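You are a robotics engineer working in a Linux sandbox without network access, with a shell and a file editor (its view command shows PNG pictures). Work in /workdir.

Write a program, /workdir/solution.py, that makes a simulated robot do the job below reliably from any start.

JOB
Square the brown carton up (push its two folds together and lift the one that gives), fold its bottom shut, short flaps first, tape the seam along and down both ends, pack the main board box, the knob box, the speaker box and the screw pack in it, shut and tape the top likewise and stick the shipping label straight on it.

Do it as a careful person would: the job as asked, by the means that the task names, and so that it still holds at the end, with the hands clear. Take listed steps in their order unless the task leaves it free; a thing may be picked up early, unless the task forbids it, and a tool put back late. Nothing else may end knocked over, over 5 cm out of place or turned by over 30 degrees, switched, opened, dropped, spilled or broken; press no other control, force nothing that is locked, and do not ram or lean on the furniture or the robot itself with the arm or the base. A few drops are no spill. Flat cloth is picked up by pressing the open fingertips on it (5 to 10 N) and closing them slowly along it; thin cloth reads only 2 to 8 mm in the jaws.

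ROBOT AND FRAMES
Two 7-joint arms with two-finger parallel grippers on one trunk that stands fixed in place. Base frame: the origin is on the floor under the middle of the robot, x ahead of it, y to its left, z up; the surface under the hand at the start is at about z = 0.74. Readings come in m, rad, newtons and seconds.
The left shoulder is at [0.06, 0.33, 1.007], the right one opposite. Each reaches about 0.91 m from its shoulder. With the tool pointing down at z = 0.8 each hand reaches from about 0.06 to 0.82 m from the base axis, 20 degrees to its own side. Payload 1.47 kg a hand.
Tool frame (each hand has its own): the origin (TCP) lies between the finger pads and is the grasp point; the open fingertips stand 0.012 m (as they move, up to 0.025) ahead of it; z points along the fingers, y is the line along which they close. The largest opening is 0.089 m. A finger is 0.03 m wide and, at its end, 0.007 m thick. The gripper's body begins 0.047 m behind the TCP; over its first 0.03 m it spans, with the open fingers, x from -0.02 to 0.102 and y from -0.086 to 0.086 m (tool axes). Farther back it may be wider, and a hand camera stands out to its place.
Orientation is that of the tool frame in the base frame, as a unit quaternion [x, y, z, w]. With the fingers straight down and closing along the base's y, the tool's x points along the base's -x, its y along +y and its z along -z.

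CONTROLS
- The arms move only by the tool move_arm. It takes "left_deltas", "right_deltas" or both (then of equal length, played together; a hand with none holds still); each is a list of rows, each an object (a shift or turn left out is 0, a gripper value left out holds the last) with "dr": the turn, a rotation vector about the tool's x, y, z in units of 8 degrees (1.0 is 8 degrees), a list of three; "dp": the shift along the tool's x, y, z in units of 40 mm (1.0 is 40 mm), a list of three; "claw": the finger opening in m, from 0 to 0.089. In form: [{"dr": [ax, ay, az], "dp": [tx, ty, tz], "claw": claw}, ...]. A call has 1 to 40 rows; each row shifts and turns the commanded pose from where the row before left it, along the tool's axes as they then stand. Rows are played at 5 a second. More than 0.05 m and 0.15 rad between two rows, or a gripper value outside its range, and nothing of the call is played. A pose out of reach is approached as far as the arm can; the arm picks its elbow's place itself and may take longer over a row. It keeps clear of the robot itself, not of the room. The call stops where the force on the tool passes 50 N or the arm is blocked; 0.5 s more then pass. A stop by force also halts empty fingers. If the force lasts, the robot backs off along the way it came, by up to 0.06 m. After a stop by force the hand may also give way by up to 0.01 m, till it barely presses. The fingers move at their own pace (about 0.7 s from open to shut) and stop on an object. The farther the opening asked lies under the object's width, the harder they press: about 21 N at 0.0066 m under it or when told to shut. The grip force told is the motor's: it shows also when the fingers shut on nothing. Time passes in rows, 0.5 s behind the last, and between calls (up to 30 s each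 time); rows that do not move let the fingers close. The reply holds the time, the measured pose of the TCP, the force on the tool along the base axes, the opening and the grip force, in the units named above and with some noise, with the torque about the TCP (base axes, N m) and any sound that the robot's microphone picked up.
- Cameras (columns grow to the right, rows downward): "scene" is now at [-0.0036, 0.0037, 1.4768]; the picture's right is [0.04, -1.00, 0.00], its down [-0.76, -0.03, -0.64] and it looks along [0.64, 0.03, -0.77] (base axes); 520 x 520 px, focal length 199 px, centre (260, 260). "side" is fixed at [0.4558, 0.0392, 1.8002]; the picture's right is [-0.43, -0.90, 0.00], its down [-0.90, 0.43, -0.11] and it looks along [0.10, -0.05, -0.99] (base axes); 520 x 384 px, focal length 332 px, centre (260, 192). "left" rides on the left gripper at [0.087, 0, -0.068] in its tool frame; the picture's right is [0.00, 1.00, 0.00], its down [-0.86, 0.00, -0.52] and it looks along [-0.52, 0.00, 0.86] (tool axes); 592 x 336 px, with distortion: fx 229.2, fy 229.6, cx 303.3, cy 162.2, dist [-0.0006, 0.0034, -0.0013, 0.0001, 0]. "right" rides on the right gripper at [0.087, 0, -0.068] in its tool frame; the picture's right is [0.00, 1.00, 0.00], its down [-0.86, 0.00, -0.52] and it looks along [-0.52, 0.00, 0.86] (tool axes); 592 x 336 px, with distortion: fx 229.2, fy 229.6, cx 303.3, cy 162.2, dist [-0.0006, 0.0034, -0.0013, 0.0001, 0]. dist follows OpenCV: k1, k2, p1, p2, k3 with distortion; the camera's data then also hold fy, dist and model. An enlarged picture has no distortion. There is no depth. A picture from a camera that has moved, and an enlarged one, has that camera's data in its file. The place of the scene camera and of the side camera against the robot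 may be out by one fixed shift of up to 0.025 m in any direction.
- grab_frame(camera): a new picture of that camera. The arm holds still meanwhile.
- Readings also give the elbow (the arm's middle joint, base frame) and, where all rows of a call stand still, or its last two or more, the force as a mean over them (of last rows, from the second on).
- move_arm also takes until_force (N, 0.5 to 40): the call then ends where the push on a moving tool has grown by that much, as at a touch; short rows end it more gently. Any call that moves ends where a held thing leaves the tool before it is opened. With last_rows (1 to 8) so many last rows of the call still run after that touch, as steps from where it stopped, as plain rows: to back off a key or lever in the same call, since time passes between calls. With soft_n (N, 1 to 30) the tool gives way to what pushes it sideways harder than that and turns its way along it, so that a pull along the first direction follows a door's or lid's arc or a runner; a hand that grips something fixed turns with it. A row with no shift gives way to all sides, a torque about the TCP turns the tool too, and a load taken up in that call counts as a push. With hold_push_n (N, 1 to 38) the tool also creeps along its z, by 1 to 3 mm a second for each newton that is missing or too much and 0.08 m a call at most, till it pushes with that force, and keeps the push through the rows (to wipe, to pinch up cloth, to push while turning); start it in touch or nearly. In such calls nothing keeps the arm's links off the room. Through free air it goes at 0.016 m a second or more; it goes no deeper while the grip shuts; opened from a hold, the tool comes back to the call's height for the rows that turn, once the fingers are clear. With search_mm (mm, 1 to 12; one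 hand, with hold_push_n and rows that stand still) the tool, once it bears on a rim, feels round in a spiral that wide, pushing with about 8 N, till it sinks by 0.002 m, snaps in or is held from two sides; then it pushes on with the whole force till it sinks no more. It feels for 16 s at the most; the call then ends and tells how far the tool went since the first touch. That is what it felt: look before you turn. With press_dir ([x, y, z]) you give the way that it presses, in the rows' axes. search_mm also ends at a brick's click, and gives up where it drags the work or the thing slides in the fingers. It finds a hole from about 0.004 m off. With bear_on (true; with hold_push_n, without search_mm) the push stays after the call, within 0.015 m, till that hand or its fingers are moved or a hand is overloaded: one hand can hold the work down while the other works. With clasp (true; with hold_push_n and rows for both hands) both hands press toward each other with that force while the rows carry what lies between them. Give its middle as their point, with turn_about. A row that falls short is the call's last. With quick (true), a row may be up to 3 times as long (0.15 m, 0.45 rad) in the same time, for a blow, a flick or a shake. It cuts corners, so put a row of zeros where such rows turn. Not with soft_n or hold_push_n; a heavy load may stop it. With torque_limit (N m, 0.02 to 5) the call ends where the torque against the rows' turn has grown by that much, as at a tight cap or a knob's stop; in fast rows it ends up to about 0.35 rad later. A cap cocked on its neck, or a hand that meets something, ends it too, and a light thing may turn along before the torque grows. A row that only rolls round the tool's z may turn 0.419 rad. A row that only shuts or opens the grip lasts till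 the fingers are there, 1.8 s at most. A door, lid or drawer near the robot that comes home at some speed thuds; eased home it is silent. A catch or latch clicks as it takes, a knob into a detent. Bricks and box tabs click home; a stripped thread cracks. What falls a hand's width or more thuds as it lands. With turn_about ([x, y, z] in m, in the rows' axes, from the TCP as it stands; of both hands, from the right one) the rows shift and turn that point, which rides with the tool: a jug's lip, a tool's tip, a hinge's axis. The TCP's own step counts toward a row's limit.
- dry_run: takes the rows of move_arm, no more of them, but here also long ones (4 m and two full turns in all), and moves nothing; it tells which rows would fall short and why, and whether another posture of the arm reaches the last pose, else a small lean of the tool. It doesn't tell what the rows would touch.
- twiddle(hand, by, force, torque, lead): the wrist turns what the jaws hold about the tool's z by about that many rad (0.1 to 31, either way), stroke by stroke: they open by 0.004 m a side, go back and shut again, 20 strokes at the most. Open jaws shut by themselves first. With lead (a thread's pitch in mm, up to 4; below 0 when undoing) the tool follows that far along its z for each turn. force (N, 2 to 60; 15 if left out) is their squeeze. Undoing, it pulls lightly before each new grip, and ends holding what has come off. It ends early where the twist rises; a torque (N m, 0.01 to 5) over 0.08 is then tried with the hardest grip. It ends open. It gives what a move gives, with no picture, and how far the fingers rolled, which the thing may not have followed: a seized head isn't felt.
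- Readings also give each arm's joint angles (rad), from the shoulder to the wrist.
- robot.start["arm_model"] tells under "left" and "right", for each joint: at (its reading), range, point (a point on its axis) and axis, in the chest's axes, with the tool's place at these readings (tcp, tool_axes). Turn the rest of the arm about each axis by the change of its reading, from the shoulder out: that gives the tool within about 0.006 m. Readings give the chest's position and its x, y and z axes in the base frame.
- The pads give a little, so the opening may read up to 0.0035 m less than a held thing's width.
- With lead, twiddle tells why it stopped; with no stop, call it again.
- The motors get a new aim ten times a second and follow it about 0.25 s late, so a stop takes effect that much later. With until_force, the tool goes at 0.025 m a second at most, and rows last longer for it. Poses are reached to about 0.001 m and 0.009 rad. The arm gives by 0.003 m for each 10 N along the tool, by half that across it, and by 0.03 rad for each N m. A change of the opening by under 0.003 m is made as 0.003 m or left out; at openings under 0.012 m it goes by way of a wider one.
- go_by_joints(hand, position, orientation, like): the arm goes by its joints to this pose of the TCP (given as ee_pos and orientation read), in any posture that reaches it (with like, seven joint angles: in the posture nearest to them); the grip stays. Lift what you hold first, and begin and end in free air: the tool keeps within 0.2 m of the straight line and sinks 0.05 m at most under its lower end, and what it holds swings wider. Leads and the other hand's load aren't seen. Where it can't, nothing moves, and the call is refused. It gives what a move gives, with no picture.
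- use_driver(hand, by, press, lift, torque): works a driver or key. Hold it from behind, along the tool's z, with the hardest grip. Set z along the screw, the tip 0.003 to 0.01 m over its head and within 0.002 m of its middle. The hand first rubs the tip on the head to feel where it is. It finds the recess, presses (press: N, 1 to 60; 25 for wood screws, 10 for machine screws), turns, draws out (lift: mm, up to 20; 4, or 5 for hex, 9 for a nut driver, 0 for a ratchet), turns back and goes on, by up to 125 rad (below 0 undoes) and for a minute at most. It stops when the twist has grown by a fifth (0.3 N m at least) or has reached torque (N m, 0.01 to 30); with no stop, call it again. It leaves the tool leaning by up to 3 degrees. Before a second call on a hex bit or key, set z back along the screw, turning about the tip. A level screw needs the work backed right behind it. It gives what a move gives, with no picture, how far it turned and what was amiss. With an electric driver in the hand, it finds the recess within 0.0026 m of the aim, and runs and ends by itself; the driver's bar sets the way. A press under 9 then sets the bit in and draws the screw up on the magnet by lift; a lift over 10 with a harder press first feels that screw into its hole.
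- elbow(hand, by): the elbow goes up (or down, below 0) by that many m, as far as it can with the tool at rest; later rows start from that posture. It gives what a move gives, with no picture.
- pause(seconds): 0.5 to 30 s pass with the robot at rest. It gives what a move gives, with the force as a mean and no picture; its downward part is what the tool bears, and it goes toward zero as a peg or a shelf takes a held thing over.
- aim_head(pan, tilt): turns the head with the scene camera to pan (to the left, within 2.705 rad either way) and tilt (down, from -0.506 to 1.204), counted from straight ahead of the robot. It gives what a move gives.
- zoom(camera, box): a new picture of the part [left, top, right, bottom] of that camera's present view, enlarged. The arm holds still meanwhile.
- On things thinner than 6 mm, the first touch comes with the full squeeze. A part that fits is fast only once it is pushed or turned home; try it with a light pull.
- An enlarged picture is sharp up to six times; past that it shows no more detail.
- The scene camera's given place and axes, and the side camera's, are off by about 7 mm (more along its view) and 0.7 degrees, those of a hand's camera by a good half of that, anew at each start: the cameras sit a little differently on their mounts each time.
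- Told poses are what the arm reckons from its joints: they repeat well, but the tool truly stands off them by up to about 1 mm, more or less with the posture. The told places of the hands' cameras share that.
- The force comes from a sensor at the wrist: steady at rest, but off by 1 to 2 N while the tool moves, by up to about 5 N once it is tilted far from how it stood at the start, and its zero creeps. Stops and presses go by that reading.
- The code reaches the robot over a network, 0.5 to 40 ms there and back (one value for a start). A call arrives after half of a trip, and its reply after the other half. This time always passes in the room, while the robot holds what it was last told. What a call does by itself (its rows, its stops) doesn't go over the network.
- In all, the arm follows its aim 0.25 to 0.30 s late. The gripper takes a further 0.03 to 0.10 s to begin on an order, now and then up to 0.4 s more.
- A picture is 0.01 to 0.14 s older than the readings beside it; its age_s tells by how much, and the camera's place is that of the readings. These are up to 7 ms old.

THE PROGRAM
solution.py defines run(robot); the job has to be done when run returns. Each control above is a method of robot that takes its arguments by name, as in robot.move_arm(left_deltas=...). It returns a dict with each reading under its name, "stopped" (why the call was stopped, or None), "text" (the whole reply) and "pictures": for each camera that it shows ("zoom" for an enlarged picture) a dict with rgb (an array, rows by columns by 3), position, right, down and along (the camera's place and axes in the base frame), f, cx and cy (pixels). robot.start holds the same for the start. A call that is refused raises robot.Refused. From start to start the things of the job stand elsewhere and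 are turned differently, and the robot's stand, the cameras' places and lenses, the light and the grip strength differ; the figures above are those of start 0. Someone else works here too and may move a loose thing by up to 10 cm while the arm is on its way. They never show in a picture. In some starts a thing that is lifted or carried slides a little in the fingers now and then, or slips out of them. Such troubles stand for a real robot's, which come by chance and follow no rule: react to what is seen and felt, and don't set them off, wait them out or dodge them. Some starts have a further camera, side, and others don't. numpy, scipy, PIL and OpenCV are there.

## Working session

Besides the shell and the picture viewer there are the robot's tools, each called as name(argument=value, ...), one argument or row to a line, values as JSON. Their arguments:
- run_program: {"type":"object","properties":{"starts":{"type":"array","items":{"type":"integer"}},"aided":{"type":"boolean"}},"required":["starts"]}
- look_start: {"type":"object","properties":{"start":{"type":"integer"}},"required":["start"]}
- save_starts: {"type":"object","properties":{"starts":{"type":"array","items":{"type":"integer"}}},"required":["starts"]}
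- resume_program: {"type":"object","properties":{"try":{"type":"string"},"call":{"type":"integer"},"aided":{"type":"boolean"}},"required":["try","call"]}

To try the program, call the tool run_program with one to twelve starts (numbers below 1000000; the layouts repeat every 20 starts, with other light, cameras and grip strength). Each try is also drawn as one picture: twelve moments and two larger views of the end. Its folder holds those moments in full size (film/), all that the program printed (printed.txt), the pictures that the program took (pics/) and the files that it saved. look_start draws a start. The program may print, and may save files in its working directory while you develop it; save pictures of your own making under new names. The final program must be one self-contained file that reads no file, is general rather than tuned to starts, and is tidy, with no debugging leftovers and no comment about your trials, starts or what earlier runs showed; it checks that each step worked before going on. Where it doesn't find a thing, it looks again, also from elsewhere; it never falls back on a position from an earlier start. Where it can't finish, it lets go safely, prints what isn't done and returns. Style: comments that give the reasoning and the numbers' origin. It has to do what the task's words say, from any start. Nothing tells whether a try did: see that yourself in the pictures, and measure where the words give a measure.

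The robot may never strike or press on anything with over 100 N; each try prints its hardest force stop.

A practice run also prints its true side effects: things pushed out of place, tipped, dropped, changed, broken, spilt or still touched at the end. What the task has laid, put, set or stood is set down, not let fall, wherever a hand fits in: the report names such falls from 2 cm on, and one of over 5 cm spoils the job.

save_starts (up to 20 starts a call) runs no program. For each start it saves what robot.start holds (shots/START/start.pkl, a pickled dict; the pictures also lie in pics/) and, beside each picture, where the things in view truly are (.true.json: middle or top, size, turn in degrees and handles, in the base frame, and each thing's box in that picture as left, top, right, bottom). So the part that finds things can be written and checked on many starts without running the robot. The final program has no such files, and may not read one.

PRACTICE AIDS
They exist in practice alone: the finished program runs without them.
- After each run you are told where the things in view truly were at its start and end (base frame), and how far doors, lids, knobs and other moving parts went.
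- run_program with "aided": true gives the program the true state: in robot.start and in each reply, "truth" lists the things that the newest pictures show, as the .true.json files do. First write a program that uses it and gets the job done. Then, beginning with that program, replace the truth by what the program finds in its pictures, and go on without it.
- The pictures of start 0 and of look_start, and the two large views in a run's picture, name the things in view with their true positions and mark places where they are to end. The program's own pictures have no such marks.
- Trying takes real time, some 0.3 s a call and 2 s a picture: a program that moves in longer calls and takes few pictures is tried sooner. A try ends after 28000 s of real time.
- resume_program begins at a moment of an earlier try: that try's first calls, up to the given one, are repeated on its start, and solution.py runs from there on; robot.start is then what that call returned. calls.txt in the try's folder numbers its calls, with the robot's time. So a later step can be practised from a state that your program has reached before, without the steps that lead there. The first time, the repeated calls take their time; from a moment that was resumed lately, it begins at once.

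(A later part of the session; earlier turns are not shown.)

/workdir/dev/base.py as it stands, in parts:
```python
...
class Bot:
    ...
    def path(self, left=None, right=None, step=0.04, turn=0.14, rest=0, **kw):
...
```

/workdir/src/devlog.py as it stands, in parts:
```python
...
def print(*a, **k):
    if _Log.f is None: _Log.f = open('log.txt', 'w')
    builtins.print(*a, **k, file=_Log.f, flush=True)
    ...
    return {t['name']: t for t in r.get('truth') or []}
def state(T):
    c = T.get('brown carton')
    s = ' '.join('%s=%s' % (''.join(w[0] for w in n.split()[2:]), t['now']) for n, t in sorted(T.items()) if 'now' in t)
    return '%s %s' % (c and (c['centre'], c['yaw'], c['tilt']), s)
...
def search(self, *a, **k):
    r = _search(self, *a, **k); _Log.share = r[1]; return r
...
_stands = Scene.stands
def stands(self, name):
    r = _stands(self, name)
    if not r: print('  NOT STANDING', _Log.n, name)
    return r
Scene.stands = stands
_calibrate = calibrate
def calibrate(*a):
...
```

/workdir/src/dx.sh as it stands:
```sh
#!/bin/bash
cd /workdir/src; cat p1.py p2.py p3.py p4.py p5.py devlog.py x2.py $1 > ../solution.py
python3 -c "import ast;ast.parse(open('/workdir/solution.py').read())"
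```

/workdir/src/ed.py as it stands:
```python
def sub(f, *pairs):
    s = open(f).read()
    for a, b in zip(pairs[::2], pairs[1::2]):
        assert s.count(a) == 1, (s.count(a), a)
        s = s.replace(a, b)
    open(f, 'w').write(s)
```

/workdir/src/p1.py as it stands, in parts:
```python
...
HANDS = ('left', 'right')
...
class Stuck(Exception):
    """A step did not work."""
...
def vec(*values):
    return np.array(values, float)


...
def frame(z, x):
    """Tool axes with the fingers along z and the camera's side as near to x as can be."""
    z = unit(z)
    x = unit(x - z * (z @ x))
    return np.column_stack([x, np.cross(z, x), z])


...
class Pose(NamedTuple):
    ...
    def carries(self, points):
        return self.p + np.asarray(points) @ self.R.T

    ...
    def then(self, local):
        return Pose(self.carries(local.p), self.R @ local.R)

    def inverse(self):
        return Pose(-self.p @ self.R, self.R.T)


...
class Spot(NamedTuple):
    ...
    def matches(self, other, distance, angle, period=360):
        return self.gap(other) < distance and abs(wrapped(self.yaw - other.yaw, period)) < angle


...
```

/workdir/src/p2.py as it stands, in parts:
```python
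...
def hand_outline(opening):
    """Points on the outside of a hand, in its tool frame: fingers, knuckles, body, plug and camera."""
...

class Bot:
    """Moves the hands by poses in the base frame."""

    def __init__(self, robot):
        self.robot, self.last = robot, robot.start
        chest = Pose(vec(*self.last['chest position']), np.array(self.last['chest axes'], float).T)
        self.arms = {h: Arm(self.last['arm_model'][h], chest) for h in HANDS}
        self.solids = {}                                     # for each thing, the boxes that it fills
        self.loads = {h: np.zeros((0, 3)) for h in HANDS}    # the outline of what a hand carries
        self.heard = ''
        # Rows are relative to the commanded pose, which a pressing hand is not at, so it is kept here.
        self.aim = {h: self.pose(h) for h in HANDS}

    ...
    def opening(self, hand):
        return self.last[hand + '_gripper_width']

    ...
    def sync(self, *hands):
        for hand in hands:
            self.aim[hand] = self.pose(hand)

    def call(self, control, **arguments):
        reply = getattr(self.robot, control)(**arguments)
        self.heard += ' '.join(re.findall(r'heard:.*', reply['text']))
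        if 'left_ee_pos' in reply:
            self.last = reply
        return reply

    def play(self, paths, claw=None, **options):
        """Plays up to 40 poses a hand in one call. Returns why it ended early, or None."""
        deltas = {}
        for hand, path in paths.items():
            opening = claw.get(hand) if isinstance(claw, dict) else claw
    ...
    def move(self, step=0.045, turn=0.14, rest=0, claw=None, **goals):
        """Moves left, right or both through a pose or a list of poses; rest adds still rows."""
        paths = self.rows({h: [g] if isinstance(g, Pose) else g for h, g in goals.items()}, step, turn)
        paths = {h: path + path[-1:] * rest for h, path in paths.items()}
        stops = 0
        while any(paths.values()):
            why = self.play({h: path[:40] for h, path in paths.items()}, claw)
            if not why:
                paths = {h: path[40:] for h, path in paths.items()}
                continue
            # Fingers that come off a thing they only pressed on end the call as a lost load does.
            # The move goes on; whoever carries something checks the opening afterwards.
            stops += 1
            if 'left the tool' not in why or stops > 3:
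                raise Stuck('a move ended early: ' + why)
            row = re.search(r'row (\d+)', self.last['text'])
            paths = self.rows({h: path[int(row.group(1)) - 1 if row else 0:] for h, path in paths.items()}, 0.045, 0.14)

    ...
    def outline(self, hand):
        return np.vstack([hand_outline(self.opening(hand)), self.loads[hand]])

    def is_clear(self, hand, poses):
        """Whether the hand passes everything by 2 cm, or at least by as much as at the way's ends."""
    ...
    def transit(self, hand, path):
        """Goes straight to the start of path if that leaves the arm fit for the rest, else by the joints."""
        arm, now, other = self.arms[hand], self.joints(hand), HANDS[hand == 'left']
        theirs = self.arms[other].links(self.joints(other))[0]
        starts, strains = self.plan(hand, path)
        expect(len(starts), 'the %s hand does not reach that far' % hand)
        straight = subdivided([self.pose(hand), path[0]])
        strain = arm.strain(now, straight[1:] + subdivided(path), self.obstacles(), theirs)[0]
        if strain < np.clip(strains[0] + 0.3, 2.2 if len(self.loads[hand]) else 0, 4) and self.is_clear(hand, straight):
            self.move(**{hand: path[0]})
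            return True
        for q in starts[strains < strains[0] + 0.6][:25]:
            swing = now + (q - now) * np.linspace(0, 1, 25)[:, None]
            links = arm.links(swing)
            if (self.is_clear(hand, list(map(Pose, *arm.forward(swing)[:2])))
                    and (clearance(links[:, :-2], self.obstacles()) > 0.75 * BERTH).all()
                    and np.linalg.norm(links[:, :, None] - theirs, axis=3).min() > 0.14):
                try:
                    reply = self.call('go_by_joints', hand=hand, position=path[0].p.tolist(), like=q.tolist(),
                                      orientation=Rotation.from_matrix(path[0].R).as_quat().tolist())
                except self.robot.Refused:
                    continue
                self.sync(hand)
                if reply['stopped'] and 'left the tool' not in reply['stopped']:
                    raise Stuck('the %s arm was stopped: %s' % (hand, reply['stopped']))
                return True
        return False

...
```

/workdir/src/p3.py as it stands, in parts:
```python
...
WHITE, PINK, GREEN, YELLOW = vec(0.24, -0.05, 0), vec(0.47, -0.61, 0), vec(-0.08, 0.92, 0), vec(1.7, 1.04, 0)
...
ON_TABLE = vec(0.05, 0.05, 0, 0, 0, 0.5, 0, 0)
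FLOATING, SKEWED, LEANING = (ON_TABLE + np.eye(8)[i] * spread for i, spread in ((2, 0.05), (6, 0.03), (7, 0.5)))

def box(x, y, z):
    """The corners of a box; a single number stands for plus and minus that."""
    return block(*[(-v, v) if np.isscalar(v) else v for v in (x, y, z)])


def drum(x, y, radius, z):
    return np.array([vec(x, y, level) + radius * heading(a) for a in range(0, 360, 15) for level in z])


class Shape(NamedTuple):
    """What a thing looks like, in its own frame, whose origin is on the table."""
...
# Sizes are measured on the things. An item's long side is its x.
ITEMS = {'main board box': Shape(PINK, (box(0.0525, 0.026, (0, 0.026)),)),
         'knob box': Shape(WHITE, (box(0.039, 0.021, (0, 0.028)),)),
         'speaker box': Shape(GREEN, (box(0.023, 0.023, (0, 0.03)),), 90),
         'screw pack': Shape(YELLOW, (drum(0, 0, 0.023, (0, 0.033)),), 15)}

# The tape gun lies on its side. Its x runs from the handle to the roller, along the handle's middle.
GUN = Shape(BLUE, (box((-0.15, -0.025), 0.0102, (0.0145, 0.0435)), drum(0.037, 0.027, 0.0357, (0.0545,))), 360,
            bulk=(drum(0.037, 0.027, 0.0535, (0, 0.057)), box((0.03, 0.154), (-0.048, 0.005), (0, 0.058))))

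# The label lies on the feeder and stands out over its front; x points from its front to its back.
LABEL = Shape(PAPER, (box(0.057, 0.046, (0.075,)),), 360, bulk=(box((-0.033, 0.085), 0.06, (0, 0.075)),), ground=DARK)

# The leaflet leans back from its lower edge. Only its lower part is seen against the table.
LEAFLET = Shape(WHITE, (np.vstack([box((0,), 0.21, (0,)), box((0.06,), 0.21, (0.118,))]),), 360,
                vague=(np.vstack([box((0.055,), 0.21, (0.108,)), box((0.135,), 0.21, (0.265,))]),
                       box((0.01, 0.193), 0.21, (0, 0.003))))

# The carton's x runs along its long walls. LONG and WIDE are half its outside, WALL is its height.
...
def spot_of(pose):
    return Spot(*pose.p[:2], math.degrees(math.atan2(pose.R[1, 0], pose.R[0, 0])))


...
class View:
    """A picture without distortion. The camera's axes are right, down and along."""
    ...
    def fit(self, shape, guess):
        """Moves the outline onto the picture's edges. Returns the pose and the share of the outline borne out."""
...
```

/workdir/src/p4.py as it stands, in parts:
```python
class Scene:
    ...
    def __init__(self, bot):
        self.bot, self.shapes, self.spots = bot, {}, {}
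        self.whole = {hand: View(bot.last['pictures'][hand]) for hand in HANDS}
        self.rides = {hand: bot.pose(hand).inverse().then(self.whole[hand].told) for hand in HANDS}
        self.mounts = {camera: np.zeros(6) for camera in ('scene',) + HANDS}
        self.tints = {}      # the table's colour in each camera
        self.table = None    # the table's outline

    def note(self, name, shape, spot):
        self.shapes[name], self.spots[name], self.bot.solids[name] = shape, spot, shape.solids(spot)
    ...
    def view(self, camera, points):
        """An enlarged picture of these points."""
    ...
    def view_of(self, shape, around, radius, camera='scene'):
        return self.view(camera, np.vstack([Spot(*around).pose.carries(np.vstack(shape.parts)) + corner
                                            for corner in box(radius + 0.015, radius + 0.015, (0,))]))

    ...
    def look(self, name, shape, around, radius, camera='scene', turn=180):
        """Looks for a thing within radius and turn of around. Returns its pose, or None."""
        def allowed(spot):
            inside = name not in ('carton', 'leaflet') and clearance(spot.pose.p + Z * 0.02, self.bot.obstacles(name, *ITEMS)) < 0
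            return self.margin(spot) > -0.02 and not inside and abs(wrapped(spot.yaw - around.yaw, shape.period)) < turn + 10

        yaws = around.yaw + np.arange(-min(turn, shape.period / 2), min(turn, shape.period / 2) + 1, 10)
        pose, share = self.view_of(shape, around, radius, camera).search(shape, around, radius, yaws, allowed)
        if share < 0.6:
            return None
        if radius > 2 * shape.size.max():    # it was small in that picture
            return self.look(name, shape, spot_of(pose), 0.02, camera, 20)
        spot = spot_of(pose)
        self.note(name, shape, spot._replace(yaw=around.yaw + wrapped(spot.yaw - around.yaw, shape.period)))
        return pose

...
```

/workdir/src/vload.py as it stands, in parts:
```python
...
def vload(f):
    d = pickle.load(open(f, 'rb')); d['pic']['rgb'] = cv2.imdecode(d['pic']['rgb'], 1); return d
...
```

View /tmp/m.png

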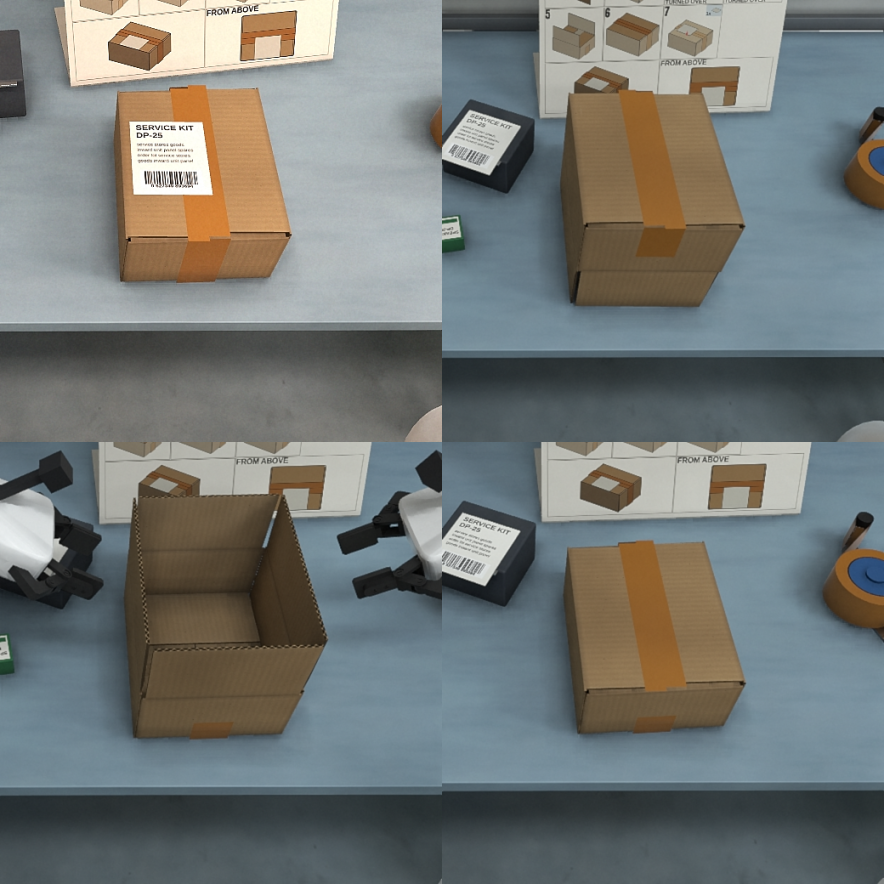

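```bash
cd /workdir/src; cp p5.py p5_v2.py; cp p2.py p2_v2.py; python3 - <<'E'
from ed import sub
sub('p2.py',
'''class Bot:
    """Moves the hands by poses in the base frame."""
''','''class Hold(NamedTuple):
    """What a hand holds. The grasp is the tool's pose in the thing's frame."""
    name: str
    grasp: Pose
    width: float
    corners: np.ndarray


class Bot:
    """Moves the hands by poses in the base frame."""
''',
'''        self.solids = {}                                     # for each thing, the boxes that it fills
        self.loads = {h: np.zeros((0, 3)) for h in HANDS}    # the outline of what a hand carries
''','''        self.solids = {}    # for each thing, the boxes that it fills
        self.held = {}      # by hand
        self.lost = {}      # for a thing that has slipped out, its pose at that moment
''',
'''            self.last = reply
        return reply
''','''            self.last = reply
        for hand, hold in list(self.held.items()):
            if self.opening(hand) < hold.width - 0.006:
                self.lost[self.held.pop(hand).name] = self.pose(hand).then(hold.grasp.inverse())
                raise Stuck('the %s slipped out of the fingers' % hold.name)
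        return reply
''',
'''            # Fingers that come off a thing they only pressed on end the call as a lost load does.
            # The move goes on; whoever carries something checks the opening afterwards.
''','''            # Fingers that come off a thing they only pressed on end the call as a lost load does; the move goes on.
''',
'''        return np.vstack([hand_outline(self.opening(hand)), self.loads[hand]])
''','''        hold, own = self.held.get(hand), hand_outline(self.opening(hand))
        return np.vstack([own, hold.grasp.inverse().carries(hold.corners)]) if hold else own
''',
'''2.2 if len(self.loads[hand]) else 0, 4) and self.is_clear(hand, straight):
            self.move(**{hand: path[0]})
''','''2.2 * (hand in self.held), 4) and self.is_clear(hand, straight):
            self.move(**{hand: path[0]}, rest=1)
            self.sync(hand)    # a small error in the turn that the rows start from adds up over a long way
''')

sub('p3.py',
'''ITEMS = {'main board box': Shape(PINK, (box(0.0525, 0.026, (0, 0.026)),)),
         'knob box': Shape(WHITE, (box(0.039, 0.021, (0, 0.028)),)),
         'speaker box': Shape(GREEN, (box(0.023, 0.023, (0, 0.03)),), 90),
         'screw pack': Shape(YELLOW, (drum(0, 0, 0.023, (0, 0.033)),), 15)}
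''','''ITEMS = {'main board box': Shape(PINK, (box(0.0525, 0.026, (0, 0.026)),)),
         'knob box': Shape(WHITE, (box(0.039, 0.021, (0, 0.028)),)),
         'speaker box': Shape(GREEN, (box(0.023, 0.023, (0, 0.03)),), 90),
         'screw pack': Shape(YELLOW, (drum(0, 0, 0.023, (0, 0.033)),), 15)}


def on_its_side(shape):
    """An item may come to lie so when it falls."""
    _, width, height = shape.size
    return Shape(shape.colour, (shape.parts[0][:, (0, 2, 1)] + (0, -height / 2, width / 2),))

''',
'''LEAFLET = Shape(WHITE, (np.vstack([box((0,), 0.21, (0,)), box((0.06,), 0.21, (0.118,))]),), 360,
                vague=(np.vstack([box((0.055,), 0.21, (0.108,)), box((0.135,), 0.21, (0.265,))]),
                       box((0.01, 0.193), 0.21, (0, 0.003))))
''','''SLOPE = 0.51
LEAFLET = Shape(WHITE, (np.vstack([box((SLOPE * z,), 0.21, (z,)) for z in (0, 0.118)]),), 360,
                vague=(np.vstack([box((SLOPE * z,), 0.21, (z,)) for z in (0.108, 0.265)]),
                       box((0.01, 0.193), 0.21, (0, 0.003))))
''')

sub('p4.py',
'''        pose, share = self.view_of(shape, around, radius, camera).search(shape, around, radius, yaws, allowed)
        if share < 0.6:
''','''        view, shapes = self.view_of(shape, around, radius, camera), [shape]
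        if name in ITEMS and name in self.fallen:
            shapes, yaws = [ITEMS[name], on_its_side(ITEMS[name])], around.yaw + np.arange(-90, 90, 10)
        pose, share, shape = max((view.search(s, around, radius, yaws, allowed) + (s,) for s in shapes), key=lambda f: f[1])
        if share < 0.6:
''',
'''        self.table = None    # the table's outline
''','''        self.table = None    # the table's outline
        self.fallen = set()
''',
'''    def stands(self, name):
        """Whether a thing still stands where it was seen, though arms may hide half of it now."""
        shape, spot = self.shapes[name], self.spots[name]
        pose, share = self.view_of(shape, spot, 0.02).fit(shape, spot.pose)
        return share > 0.3 and spot_of(pose).matches(spot, 0.004, 2, shape.period)
''','''    def stands(self, name, distance=0.004, angle=2):
        """Whether a thing still stands where it was seen, though arms may hide half of it now."""
        shape, spot = self.shapes[name], self.spots[name]
        pose, share = self.view_of(shape, spot, 0.02).fit(shape, spot.pose)
        return share > 0.3 and spot_of(pose).matches(spot, distance, angle, shape.period)

    def in_hand(self, hand):
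        """The pose of the gun in the hand that holds it, in the frame that it was meant to have there."""
        shape, meant = GUN._replace(give=IN_HAND), self.bot.pose(hand).then(self.bot.held[hand].grasp.inverse())
        pose, share = self.view(hand, meant.carries(np.vstack(shape.parts))).fit(shape, meant)
        print('in hand', moved_by(meant.inverse().then(pose)), share)
        return meant.inverse().then(pose)
''')
sub('p3.py',
'''FLOATING, SKEWED, LEANING = (''','''IN_HAND = vec(0.01, 0.003, 0.01, 0.01, 0.1, 0.02, 0, 0)
FLOATING, SKEWED, LEANING = (''')
sub('devlog.py','''def state(T):''','''def moved_by(pose):
    return (pose.p * 1000).round(1), Rotation.from_matrix(pose.R).as_rotvec(degrees=True).round(1)
def state(T):''')
E
python3 - <<'E'
import sys; sys.path.insert(0,'/workdir/src')
import os; os.chdir('/workdir/src')
from vload import *
for f in 'p1 p2 p3 p4'.split(): exec(open(f+'.py').read())
# colours of tape against card, in the head's pictures
for f,pts in (('038_start10/v538',[(255,250),(300,250),(238,305),(290,305),(232,120),(280,120)]),('040_start9/v233',[(250,200),(300,200),(255,285),(300,285),(232,120),(280,120)]),('040_start9/v486',[(250,220),(300,220),(255,333),(300,320),(232,135),(280,135)])):
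    d=vload('/workdir/runs/%s.pkl'%f); v=View(d['pic'])
    print(f,[np.round(v.colours[y-3:y+4,x-3:x+4].mean((0,1))[:2].astype(float),2).tolist() for x,y in pts])
E
```

```text
038_start10/v538 [[1.27, 0.31], [0.67, 0.11], [1.1, 0.16], [0.69, 0.1], [1.3, 0.32], [0.69, 0.11]]
040_start9/v233 [[1.06, 0.3], [0.52, 0.13], [1.16, 0.38], [0.5, 0.14], [1.13, 0.35], [0.5, 0.14]]
040_start9/v486 [[1.06, 0.29], [0.52, 0.14], [0.78, 0.15], [0.48, 0.14], [1.15, 0.36], [0.5, 0.13]]
```

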